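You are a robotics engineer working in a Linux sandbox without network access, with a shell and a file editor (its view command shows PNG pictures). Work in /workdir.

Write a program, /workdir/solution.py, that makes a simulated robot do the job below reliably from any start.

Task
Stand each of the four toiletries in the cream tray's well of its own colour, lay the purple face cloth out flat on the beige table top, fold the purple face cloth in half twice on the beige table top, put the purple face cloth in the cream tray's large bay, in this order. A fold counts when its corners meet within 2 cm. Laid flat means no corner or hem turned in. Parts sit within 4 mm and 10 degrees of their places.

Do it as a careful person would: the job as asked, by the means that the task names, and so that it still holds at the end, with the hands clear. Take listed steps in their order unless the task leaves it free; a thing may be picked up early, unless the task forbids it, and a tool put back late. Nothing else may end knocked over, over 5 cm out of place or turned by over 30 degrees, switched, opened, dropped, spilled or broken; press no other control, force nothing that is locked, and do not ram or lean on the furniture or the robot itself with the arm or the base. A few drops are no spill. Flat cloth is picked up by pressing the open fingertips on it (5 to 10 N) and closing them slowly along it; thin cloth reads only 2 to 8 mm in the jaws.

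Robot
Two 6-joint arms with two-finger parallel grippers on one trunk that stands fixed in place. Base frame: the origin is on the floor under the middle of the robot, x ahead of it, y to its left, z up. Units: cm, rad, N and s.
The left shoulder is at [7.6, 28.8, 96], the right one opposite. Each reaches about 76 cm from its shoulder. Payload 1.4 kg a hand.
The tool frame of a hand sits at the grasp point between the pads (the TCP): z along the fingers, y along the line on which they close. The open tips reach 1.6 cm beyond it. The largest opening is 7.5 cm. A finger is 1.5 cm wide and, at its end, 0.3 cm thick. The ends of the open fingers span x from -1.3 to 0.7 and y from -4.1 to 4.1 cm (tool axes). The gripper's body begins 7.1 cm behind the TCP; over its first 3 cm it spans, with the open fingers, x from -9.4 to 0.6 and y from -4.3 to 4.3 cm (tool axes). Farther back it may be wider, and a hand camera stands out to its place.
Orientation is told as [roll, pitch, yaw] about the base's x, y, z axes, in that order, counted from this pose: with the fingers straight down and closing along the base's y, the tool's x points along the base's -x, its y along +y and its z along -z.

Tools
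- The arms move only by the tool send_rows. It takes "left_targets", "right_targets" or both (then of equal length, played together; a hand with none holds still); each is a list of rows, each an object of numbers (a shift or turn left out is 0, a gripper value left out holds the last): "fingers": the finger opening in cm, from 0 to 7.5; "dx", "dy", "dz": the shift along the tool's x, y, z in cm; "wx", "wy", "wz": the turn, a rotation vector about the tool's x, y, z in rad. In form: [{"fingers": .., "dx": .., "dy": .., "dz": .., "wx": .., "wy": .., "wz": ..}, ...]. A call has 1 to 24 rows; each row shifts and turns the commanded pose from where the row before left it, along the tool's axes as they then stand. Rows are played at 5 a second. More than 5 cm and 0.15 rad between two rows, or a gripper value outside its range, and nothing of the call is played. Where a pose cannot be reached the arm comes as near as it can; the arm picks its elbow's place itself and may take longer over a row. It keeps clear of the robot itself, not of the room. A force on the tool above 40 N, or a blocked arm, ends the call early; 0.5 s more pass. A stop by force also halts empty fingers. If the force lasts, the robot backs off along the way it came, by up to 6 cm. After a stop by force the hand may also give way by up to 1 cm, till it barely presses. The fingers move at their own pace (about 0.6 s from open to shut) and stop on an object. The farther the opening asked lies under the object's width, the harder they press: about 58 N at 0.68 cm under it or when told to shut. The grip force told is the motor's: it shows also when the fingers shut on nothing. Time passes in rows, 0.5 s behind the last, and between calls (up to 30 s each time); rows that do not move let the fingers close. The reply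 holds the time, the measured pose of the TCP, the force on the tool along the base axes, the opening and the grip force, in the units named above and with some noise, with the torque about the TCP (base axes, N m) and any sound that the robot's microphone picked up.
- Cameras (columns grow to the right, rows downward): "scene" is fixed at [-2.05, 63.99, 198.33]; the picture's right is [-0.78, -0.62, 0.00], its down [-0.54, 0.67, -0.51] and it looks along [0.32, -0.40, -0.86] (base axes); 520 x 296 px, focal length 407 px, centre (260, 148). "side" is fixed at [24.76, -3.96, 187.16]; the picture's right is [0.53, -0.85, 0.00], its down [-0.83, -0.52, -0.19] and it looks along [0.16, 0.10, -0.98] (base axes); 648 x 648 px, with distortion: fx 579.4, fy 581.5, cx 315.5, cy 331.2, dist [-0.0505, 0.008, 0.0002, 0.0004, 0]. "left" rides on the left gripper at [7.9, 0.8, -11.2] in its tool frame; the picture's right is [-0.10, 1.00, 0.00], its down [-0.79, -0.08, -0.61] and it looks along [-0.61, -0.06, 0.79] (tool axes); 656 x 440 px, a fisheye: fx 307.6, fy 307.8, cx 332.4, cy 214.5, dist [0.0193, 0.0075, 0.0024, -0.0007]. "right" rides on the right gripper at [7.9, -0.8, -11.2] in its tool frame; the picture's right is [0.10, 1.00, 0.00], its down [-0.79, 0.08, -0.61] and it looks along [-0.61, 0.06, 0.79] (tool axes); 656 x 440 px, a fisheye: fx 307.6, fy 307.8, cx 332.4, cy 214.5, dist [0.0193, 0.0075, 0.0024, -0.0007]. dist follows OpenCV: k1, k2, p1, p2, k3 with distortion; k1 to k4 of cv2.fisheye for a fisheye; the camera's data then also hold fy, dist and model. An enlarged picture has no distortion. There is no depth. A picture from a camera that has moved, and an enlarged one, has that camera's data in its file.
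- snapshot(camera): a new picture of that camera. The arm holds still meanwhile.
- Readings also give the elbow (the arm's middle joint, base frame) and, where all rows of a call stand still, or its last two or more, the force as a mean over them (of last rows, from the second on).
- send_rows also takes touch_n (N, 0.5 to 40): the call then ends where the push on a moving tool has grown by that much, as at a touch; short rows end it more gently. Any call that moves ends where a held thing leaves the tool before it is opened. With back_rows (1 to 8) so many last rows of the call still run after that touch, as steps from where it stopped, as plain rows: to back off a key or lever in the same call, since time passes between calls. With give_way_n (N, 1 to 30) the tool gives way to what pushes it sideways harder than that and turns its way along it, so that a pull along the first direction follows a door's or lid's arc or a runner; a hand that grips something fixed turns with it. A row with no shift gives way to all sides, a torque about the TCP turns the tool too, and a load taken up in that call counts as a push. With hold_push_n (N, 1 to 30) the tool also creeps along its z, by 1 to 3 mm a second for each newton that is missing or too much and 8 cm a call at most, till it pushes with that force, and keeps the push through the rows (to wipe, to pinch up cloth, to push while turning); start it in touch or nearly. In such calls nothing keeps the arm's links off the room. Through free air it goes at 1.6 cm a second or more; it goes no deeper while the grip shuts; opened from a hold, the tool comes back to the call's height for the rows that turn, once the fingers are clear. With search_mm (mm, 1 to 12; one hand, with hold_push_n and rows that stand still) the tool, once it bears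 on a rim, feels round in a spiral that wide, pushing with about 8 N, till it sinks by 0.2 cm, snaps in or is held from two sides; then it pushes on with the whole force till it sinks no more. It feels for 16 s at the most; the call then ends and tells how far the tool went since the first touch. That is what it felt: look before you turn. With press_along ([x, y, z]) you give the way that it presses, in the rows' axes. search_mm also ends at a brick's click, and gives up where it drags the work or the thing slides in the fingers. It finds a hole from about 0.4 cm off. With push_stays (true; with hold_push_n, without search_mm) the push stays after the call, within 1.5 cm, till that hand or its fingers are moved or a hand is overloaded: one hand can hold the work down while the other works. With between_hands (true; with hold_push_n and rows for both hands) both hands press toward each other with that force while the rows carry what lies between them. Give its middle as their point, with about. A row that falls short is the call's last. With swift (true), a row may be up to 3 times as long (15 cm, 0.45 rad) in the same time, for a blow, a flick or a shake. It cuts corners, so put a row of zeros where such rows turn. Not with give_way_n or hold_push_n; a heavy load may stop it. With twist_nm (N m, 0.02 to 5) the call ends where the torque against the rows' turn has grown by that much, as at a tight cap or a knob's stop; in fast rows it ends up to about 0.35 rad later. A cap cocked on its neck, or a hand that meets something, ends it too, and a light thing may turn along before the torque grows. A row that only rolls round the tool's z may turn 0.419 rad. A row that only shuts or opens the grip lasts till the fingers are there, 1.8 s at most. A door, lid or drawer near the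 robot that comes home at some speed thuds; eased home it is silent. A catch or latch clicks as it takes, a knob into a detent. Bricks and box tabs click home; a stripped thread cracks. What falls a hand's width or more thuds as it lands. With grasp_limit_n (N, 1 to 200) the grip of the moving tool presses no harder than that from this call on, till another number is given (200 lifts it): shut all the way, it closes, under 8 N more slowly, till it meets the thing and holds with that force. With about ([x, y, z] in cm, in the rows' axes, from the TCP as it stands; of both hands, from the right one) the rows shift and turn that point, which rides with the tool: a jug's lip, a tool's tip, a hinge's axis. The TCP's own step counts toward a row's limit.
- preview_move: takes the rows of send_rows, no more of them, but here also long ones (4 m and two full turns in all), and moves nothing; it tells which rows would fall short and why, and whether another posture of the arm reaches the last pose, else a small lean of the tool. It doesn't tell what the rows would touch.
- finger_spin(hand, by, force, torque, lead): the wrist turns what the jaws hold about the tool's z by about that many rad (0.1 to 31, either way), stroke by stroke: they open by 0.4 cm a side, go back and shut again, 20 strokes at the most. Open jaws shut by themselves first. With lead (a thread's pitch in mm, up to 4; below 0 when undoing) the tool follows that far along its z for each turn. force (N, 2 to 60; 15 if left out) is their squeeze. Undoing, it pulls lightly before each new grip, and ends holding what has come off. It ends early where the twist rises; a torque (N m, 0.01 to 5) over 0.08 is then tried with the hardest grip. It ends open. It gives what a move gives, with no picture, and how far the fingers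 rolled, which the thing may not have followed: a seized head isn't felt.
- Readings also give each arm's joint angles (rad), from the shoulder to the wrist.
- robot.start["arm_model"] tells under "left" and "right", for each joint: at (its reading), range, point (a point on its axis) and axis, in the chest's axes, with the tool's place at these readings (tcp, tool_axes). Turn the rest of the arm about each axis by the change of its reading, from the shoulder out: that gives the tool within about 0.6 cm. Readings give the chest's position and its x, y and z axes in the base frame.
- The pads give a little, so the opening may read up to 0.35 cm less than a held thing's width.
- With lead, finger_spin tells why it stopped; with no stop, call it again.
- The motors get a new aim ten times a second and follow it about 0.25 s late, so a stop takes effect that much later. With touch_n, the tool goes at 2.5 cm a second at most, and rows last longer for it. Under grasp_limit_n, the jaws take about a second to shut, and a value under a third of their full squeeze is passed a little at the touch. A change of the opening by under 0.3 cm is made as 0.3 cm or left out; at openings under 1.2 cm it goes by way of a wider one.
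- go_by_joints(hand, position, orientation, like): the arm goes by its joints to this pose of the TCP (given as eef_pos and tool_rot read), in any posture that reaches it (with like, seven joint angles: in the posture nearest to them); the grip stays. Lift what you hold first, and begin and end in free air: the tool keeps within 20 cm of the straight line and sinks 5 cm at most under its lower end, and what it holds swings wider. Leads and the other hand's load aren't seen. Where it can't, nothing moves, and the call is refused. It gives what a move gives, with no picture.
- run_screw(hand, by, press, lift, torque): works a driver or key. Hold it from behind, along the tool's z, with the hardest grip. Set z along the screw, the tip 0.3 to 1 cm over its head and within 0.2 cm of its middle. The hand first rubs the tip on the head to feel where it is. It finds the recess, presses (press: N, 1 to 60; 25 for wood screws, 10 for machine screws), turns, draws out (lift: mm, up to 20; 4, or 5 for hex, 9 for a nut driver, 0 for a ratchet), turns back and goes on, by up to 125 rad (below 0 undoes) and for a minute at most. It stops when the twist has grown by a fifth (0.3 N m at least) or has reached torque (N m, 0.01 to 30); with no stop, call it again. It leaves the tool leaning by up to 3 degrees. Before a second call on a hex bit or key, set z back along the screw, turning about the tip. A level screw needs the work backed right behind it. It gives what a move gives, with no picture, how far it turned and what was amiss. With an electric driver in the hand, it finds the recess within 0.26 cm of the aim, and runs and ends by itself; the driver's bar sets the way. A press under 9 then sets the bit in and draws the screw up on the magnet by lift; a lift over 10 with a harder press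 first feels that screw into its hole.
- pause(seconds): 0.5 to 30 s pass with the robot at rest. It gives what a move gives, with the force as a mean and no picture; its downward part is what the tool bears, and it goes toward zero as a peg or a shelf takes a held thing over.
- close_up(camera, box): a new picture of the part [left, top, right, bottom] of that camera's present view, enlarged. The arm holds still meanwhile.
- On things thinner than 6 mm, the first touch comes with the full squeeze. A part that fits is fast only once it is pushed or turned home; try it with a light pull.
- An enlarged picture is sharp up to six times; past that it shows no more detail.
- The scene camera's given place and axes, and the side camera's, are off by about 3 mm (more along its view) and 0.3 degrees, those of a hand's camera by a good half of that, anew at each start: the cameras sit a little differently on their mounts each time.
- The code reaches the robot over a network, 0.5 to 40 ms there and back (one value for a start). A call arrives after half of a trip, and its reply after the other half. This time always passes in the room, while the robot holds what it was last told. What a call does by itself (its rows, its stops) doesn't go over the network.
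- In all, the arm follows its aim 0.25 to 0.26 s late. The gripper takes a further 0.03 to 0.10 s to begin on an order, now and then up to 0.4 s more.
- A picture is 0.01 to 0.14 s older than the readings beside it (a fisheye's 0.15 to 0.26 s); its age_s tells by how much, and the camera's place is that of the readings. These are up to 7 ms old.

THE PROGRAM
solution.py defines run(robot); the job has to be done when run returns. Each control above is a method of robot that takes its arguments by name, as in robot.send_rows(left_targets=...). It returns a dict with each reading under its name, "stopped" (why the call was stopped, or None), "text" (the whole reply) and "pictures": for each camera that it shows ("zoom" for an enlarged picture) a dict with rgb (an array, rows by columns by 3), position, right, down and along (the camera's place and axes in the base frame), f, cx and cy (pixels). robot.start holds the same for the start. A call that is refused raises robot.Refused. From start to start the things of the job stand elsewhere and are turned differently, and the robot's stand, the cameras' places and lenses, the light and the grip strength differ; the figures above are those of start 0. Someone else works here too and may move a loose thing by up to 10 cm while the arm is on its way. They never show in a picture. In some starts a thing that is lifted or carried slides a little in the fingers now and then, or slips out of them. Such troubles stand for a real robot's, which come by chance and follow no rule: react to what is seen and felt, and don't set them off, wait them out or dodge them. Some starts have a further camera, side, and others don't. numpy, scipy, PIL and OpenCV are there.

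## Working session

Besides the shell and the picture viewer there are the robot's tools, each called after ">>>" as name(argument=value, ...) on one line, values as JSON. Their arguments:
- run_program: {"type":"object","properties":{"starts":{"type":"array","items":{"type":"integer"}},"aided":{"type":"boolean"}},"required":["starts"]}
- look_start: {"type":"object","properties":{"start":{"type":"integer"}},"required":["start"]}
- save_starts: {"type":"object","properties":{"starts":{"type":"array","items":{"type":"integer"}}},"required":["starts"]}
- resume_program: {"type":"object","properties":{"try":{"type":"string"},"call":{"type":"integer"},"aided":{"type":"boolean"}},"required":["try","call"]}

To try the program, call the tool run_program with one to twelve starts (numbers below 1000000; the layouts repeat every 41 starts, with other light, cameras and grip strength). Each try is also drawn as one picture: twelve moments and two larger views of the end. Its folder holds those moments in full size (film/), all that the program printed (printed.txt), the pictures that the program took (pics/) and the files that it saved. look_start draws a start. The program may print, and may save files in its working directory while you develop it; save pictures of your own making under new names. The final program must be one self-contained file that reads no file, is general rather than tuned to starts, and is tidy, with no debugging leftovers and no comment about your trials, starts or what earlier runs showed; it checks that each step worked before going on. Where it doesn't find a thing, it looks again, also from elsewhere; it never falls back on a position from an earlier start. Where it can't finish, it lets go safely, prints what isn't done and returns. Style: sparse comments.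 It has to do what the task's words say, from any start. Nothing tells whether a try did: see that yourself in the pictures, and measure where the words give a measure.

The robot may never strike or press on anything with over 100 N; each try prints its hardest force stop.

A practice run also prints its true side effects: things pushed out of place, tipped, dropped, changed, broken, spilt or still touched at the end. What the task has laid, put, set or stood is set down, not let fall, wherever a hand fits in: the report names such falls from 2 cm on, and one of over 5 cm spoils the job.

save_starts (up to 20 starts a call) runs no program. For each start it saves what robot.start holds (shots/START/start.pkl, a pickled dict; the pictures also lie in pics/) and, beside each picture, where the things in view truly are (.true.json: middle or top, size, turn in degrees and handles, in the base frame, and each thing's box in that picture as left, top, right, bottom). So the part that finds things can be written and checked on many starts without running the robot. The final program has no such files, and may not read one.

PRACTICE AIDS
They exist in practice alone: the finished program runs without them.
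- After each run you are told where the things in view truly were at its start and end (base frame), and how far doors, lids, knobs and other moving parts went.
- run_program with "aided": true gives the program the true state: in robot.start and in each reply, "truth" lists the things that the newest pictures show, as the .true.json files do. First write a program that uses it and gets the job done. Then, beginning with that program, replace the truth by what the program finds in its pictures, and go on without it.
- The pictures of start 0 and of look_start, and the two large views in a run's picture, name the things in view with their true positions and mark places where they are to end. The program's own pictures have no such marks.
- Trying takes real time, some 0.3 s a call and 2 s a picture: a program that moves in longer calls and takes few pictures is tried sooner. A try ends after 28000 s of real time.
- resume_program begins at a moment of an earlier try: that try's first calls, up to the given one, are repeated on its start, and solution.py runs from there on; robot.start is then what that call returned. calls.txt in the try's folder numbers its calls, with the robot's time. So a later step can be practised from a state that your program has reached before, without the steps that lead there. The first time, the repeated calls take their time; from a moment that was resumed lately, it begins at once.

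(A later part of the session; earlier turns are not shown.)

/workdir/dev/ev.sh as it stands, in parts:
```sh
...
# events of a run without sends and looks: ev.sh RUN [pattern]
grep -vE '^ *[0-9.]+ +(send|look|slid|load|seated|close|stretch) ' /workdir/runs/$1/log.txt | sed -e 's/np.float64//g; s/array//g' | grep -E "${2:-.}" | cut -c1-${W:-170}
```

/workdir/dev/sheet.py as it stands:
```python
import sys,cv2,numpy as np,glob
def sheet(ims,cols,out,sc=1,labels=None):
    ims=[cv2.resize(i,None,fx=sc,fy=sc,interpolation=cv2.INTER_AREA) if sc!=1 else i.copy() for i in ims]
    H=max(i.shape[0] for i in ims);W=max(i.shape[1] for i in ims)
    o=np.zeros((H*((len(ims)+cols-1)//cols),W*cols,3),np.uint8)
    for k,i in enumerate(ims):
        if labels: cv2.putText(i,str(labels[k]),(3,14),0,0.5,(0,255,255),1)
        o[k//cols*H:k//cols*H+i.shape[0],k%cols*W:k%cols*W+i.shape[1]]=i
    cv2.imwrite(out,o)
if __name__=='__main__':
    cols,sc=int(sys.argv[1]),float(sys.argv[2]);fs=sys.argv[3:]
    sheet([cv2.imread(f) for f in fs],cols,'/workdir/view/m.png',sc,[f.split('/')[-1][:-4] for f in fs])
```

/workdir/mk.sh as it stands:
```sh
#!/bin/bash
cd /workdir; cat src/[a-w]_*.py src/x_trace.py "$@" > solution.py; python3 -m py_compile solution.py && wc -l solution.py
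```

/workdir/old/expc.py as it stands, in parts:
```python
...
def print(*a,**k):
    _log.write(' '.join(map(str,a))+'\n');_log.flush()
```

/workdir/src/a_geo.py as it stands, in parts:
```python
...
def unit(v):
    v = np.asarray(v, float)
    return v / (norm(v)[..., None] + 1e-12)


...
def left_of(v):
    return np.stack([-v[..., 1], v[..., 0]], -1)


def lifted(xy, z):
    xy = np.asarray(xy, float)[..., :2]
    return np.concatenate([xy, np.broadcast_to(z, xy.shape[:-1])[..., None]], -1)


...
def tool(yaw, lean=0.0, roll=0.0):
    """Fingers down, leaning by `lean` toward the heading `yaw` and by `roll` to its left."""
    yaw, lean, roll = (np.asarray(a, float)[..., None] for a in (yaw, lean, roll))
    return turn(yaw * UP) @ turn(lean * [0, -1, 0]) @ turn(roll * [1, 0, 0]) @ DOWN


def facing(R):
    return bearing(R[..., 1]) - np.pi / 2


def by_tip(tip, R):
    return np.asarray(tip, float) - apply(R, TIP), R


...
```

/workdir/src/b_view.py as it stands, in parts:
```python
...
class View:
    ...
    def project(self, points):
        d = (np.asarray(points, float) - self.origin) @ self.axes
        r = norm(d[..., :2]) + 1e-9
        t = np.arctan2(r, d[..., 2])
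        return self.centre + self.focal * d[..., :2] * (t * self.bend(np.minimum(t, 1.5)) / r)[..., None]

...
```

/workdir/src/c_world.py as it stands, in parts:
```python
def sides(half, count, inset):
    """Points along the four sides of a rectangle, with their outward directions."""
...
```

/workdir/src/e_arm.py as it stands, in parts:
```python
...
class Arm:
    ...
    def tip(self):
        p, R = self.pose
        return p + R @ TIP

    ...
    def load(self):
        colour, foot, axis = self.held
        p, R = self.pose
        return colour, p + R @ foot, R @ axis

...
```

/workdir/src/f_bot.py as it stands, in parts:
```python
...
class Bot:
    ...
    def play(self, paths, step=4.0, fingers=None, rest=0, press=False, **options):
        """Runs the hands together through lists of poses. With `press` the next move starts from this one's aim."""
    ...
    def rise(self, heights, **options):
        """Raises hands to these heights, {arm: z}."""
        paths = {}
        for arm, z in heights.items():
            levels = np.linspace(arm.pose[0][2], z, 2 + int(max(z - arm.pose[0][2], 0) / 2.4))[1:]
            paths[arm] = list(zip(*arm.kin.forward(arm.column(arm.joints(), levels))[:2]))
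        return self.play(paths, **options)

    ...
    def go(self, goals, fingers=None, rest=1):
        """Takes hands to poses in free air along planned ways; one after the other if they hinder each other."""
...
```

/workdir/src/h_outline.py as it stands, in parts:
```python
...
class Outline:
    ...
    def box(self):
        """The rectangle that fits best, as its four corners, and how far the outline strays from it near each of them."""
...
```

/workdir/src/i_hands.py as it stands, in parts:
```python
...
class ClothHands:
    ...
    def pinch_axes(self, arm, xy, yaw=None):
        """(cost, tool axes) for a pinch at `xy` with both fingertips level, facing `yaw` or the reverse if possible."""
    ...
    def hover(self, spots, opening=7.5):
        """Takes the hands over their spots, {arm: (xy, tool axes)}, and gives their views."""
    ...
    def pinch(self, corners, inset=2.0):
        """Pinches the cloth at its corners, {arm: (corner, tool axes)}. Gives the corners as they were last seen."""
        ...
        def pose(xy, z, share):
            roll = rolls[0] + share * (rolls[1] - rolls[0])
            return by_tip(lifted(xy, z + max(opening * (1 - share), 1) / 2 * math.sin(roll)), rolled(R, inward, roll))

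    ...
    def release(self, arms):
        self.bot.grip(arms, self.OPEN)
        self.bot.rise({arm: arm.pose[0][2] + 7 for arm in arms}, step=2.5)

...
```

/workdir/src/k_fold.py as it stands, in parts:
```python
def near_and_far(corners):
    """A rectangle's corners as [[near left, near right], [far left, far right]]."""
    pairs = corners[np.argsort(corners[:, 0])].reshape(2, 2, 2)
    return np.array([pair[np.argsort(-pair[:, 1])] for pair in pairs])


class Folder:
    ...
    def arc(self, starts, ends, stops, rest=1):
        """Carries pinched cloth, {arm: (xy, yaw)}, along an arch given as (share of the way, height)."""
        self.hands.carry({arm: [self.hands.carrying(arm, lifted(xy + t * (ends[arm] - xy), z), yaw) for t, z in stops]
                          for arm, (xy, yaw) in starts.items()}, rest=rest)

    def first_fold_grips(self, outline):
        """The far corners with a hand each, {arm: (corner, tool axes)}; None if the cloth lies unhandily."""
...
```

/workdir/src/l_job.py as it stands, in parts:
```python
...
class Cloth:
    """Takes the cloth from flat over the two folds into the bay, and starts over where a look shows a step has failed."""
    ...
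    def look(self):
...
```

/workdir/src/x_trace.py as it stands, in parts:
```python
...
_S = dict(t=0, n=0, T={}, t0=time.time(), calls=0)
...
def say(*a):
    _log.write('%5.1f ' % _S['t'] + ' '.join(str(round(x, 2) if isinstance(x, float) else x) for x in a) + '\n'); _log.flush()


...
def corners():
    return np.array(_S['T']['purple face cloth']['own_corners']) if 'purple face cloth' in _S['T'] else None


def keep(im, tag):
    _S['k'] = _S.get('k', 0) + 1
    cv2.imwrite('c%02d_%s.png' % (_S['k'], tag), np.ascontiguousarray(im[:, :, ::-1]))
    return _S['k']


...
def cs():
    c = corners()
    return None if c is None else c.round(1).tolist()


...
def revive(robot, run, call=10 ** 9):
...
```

View /workdir/view/m.png

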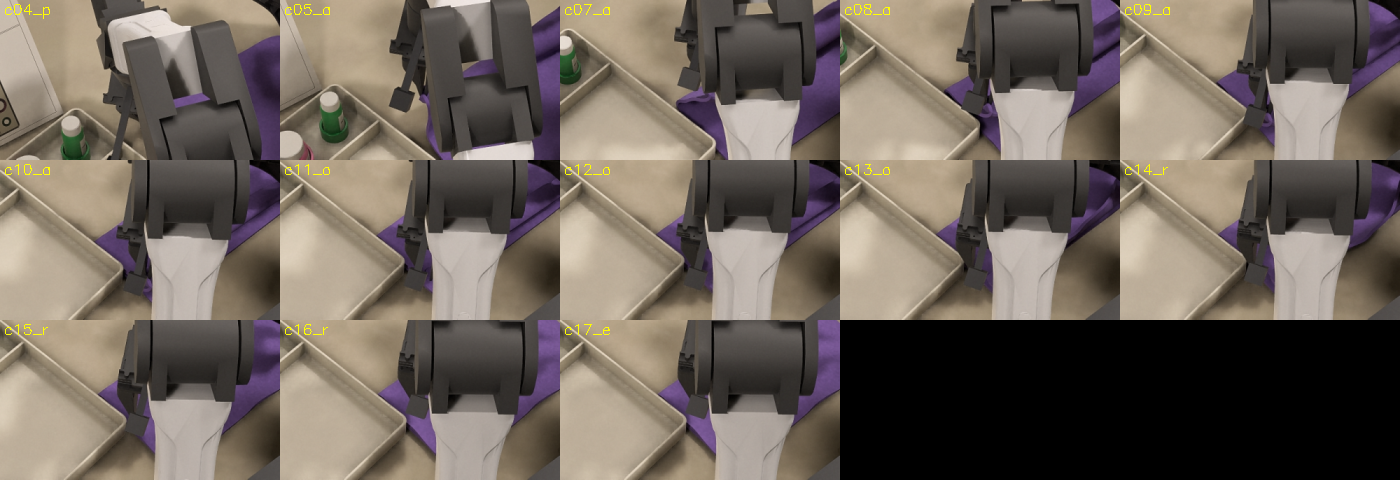

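```bash
cd /workdir && cat > src/y_lab.py <<'EOF'


def nudge(hands, spots, z=74.0):
    bot = hands.bot
    R = {arm: hands.pinch_axes(arm, xy)[1] for arm, (xy, _) in spots.items()}
    bot.go({arm: by_tip(lifted(xy, 78.5), R[arm]) for arm, (xy, _) in spots.items()}, fingers=0.0)
    bot.play({arm: [by_tip(lifted(xy, 76), R[arm]), by_tip(lifted(xy, z), R[arm])] for arm, (xy, _) in spots.items()}, step=1.5, rest=1, press=True)
    t0 = {arm: arm.tip for arm in spots}; c0 = corners(); f = [arm.force.round().tolist() for arm in spots]
    bot.play({arm: [by_tip(lifted(xy + d, z), R[arm])] for arm, (xy, d) in spots.items()}, step=0.7, rest=2, press=True)
    t1 = {arm: arm.tip for arm in spots}; c1 = corners()
    bot.rise({arm: 80 for arm in spots}, step=2.5, rest=2)
    say('N', [(a.name[0], spots[a][1], t0[a][2].round(1), (t1[a] - t0[a]).round(1).tolist()) for a in spots], f, 'held', (c1 - c0)[:, :2].round(1).tolist(), 'after', (corners() - c0)[:, :2].round(1).tolist(), 'E', errs())


def errs():
    c = corners()
    return (c[3] - c[2]).round(1).tolist(), (c[0] - c[1]).round(1).tolist()


def zoom(robot, bot, arm, xy, half=6, tag='z'):
    v = bot.look(arm); uv = v.project(lifted(xy + sides([half, half], 3, 0)[0], 74.8)); lo, hi = np.clip(uv.min(0), 0, [656, 440]), np.clip(uv.max(0), 0, [656, 440])
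    p = robot.close_up(camera=arm.name, box=[int(lo[0]), int(lo[1]), int(hi[0]), int(hi[1])])['pictures']['zoom']
    k = keep(p['rgb'], tag); pickle.dump(dict(p=p, view=_S['n'], T=_S['T']), open('z%02d.pkl' % k, 'wb'))


def run(robot):
    bot = revive(robot, '025_start5', 260); L, Rr = bot.arms
    cloth = Cloth(bot, np.array([43.5, -3.5])); hands, folder = cloth.hands, cloth.folder
    o = cloth.look(); grips = folder.first_fold_grips(o)
    near, far = near_and_far(o.box()[0]); ahead = unit((far - near).sum(0))
    hands.pinch(grips, 1.6)
    starts = {arm: (arm.tip[:2], facing(arm.pose[1])) for arm in bot.arms}
    ends = {arm: end + 3.5 * ahead - 1.3 * side * left_of(ahead) for arm, end, side in zip(bot.arms, near, (1, -1))}
    folder.arc(starts, ends, ((0.05, 77), (0.2, 81), (0.4, 84.5), (0.55, 85), (0.7, 83), (0.85, 79.5), (0.95, 77.3), (1.0, 76)))
    hands.release(bot.arms); say('F', errs(), cs())
    A = np.array
    for dl, dr, back in (([1, 0], [1, 0], 9), ([1, 0], [1, 0], 9), ([1, 0], [1, 0], 9), ([1.2, 0], [1.2, 0], 4), ([-1, 0], [-1, 0], 3), ([0, 1], [0, 1], 3), ([0, -1], [0, -1], 3)):
        c = corners()
        nudge(hands, {L: (c[3, :2] + [back, -3], A(dl, float)), Rr: (c[0, :2] + [back, 3], A(dr, float))})
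        if dl[0] in (1.2, -1):
            c = corners()
            hands.hover({L: (c[3, :2] + [6, -4], tool(-0.6)), Rr: (c[0, :2] + [6, 4], tool(0.6))})
            zoom(robot, bot, L, c[3, :2]); zoom(robot, bot, Rr, c[0, :2])
EOF
./mk.sh src/y_lab.py
```

```text
2327 solution.py
```

>>> resume_program(try="025_start5", call=260, aided=true)

```text
start 5: the program ran to its end; ended at 473 s after 55 calls; force stops 0; side effects: none; picture: runs/027_start5/film.png
truly, at the start (base frame, cm): cream shower kit tray middle [46.2, 29.8, 75.7], turned 10.0 degrees; shower gel bottle middle [35.5, -25.5, 79.8], turned -88.0 degrees; shampoo bottle middle [35.3, -17.5, 79.3], turned -88.0 degrees; hand cream jar middle [27.3, -17.7, 76.9], turned -88.0 degrees; deodorant stick middle [27.5, -25.7, 78.1], turned -88.0 degrees; purple face cloth middle [59.6, -20.8, 75.9], its own corners [[60.1, -19.8, 74.3], [70.1, -14.3, 74.3], [55.0, -31.6, 74.3], [45.9, -17.1, 74.4]], 34% lying open; beige table top top [59.5, 28.0, 74.0], turned -90.0 degrees; cream tray's large bay top [42.0, 29.0, 74.4], turned 10.0 degrees; glass cleaner trigger middle [39.4, -48.6, 108.2], turned to -0.0 degrees (shut 0.0, open 20.0); glass cleaner spray middle [42.8, -49.0, 99.0], turned -6.0 degrees; descaler trigger middle [40.1, -59.2, 108.2], turned to -0.0 degrees (shut 0.0, open 20.0); descaler spray middle [43.4, -58.5, 99.0], turned 13.0 degrees; sanitiser trigger middle [52.4, -47.8, 108.2], turned to -0.0 degrees (shut 0.0, open 20.0); degreaser trigger middle [53.0, -57.6, 108.2], turned to -0.0 degrees (shut 0.0, open 20.0); sanitiser spray middle [55.8, -48.1, 99.0], turned -5.0 degrees; toilet gel bottle middle [44.7, -68.9, 97.4], turned 15.0 degrees
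truly, at the end (base frame, cm): cream shower kit tray middle [46.2, 29.8, 75.7], turned 10.0 degrees; shower gel bottle middle [54.1, 42.8, 79.8], turned 8.0 degrees; shampoo bottle middle [55.4, 35.2, 79.3], turned -24.0 degrees; hand cream jar middle [56.8, 27.7, 76.9], turned -9.0 degrees; deodorant stick middle [57.9, 20.2, 78.1], turned -14.0 degrees; purple face cloth middle [36.0, -3.6, 74.6], its own corners [[28.4, -18.4, 74.6], [31.0, -18.9, 74.3], [29.8, 10.9, 74.3], [27.0, 10.6, 75.1]], 54% lying open; beige table top top [59.5, 28.0, 74.0], turned -90.0 degrees; cream tray's large bay top [42.0, 29.0, 74.4], turned 10.0 degrees; red toiletry tray middle [31.6, -28.1, 74.6], turned -90.0 degrees; glass cleaner spray middle [42.8, -49.0, 99.0], turned -6.0 degrees; sanitiser spray middle [55.8, -48.1, 99.0], turned -5.0 degrees; glass cleaner trigger middle [39.4, -48.6, 108.2], turned to -0.0 degrees (shut 0.0, open 20.0); toilet roll middle [43.9, -50.9, 54.8], turned -90.0 degrees
truly, parts that move: glass cleaner trigger turns from 0 (shut) to 20 (open) degrees: -0 at the start, -0 to -0 on the way, -0 at the end; descaler trigger turns from 0 (shut) to 20 (open) degrees: -0 at the start, -0 to -0 on the way, -0 at the end; sanitiser trigger turns from 0 (shut) to 20 (open) degrees: -0 at the start, -0 to -0 on the way, -0 at the end; degreaser trigger turns from 0 (shut) to 20 (open) degrees: -0 at the start, -0 to -0 on the way, -0 at the end; bathroom cleaner trigger turns from 0 (shut) to 20 (open) degrees: -0 at the start, -0 to -0 on the way, -0 at the end
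```

```bash
cd /workdir; grep -E "^ *[0-9.]+ [NF] " runs/027_start5/log.txt | sed 's/np.float64//g; s/array//g' | cut -c1-330; cat runs/027_start5/printed.txt | tail -5; cd runs/027_start5; python3 ../../dev/sheet.py 4 0.55 c*_z.png; python3 -c "
import pickle,glob
d=pickle.load(open(sorted(glob.glob('z*.pkl'))[0],'rb'));print({k:(v if k!='rgb' else v.shape) for k,v in d['p'].items()})"
```

```text
415.9 F ([-2.8, -0.4, 0.8], [-2.6, 0.6, 0.3]) [[27.3, -17.8, 74.6], [29.9, -18.4, 74.3], [28.9, 10.6, 74.3], [26.1, 10.2, 75.1]]
421.9 N [('l', ([1., 0.]), (74.7), [0.3, 0.1, 0.0]), ('r', ([1., 0.]), (74.5), [0.3, -0.2, 0.0])] [[0.0, 0.0, 4.0], [1.0, 0.0, 5.0]] held [[0.3, -0.3], [0.4, -0.2], [0.2, 0.0], [0.2, 0.1]] after [[0.2, -0.3], [0.3, -0.3], [0.2, 0.1], [0.2, 0.2]] E ([-2.8, -0.3, 0.8], [-2.6, 0.6, 0.3])
427.4 N [('l', ([1., 0.]), (74.7), [0.5, 0.2, 0.0]), ('r', ([1., 0.]), (74.5), [0.4, -0.2, 0.1])] [[-1.0, 0.0, 3.0], [-1.0, -2.0, 4.0]] held [[0.4, -0.2], [0.3, -0.1], [0.4, 0.1], [0.4, 0.1]] after [[0.4, -0.2], [0.3, -0.1], [0.4, 0.1], [0.4, 0.1]] E ([-2.8, -0.3, 0.8], [-2.5, 0.5, 0.3])
433.0 N [('l', ([1., 0.]), (74.8), [0.5, 0.1, 0.0]), ('r', ([1., 0.]), (74.6), [0.5, -0.1, 0.0])] [[-0.0, 1.0, 3.0], [-1.0, 0.0, 3.0]] held [[0.4, -0.2], [0.5, -0.1], [0.3, 0.0], [0.3, 0.0]] after [[0.4, -0.1], [0.4, -0.1], [0.3, 0.0], [0.3, 0.0]] E ([-2.8, -0.3, 0.8], [-2.5, 0.5, 0.3])
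438.8 N [('l', ([1.2, 0. ]), (74.8), [0.6, 0.1, -0.0]), ('r', ([1.2, 0. ]), (74.7), [0.6, -0.2, 0.0])] [[0.0, -0.0, 4.0], [0.0, -1.0, 4.0]] held [[0.6, -0.1], [0.6, 0.0], [0.4, 0.0], [0.4, 0.0]] after [[0.2, -0.1], [0.4, 0.0], [0.3, 0.0], [0.3, 0.1]] E ([-2.8, -0.3, 0.8], [-2.6, 0.5, 0.3])
450.4 N [('l', ([-1.,  0.]), (74.7), [-0.2, -0.2, 0.0]), ('r', ([-1.,  0.]), (74.5), [-0.2, 0.2, -0.0])] [[-0.0, 0.0, 6.0], [3.0, 3.0, 5.0]] held [[0.0, 0.1], [0.0, 0.0], [0.0, 0.0], [0.0, 0.0]] after [[-0.2, -0.1], [-0.2, 0.0], [-0.1, 0.1], [-0.2, 0.2]] E ([-2.8, -0.4, 0.8], [-2.6, 0.4, 0.3])
465.3 N [('l', ([0., 1.]), (74.7), [0.1, 0.2, -0.0]), ('r', ([0., 1.]), (74.5), [-0.1, 0.3, 0.0])] [[-0.0, 0.0, 6.0], [-1.0, -1.0, 6.0]] held [[0.0, 0.2], [0.0, 0.1], [0.0, 0.0], [0.0, 0.0]] after [[-0.1, 0.0], [-0.1, 0.1], [0.0, 0.1], [0.0, 0.2]] E ([-2.8, -0.4, 0.8], [-2.6, 0.4, 0.3])
473.4 N [('l', ([ 0., -1.]), (74.6), [-0.1, -0.2, 0.0]), ('r', ([ 0., -1.]), (74.4), [0.1, -0.1, 0.0])] [[-0.0, -1.0, 8.0], [-2.0, 0.0, 6.0]] held [[0.0, 0.0], [0.0, 0.0], [0.0, -0.1], [0.0, 0.0]] after [[0.0, -0.1], [0.0, -0.1], [0.0, -0.1], [-0.1, 0.2]] E ([-2.8, -0.3, 0.8], [-2.6, 0.5, 0.3])
{'position': array([26.67, 11.41, 94.02]), 'right': array([0.6334, 0.7737, 0.0079]), 'down': array([ 0.5969, -0.4952,  0.6313]), 'along': array([ 0.4923, -0.3952, -0.7755]), 'f': 586.4, 'cx': 369.7, 'cy': 657.6, 'age_s': 0.189, 'rgb': (656, 656, 3)}
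```

View /workdir/view/m.png

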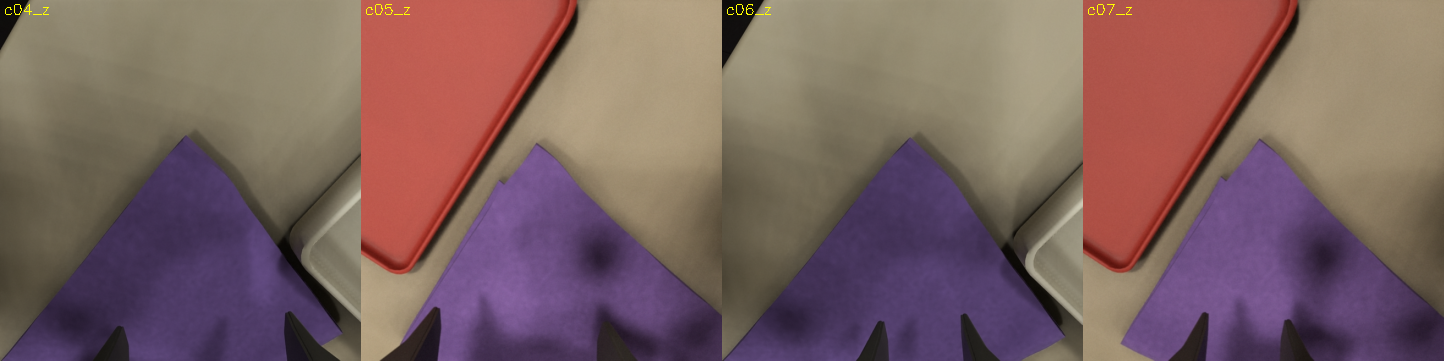

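```bash
cd /workdir; ls; wc -l src/*.py; cat mk.sh; nproc; free -g
```

```text
__pycache__
dev
mk.sh
old
pics
runs
shots
solution.py
src
start0
view
   163 src/a_geo.py
   133 src/b_view.py
   356 src/c_world.py
   125 src/d_find.py
   181 src/e_arm.py
   157 src/f_bot.py
   338 src/g_toiletries.py
    97 src/h_outline.py
   206 src/i_hands.py
   112 src/j_cloth.py
   133 src/k_fold.py
   156 src/l_job.py
   127 src/x_trace.py
    24 src/y_bottles.py
    39 src/y_flat.py
   124 src/y_fold.py
    17 src/y_full.py
    43 src/y_lab.py
  2531 total
#!/bin/bash
cd /workdir; cat src/[a-w]_*.py src/x_trace.py "$@" > solution.py; python3 -m py_compile solution.py && wc -l solution.py
2
               total        used        free      shared  buff/cache   available
Mem:               3           0           3           0           0           3
Swap:              0           0           0
```

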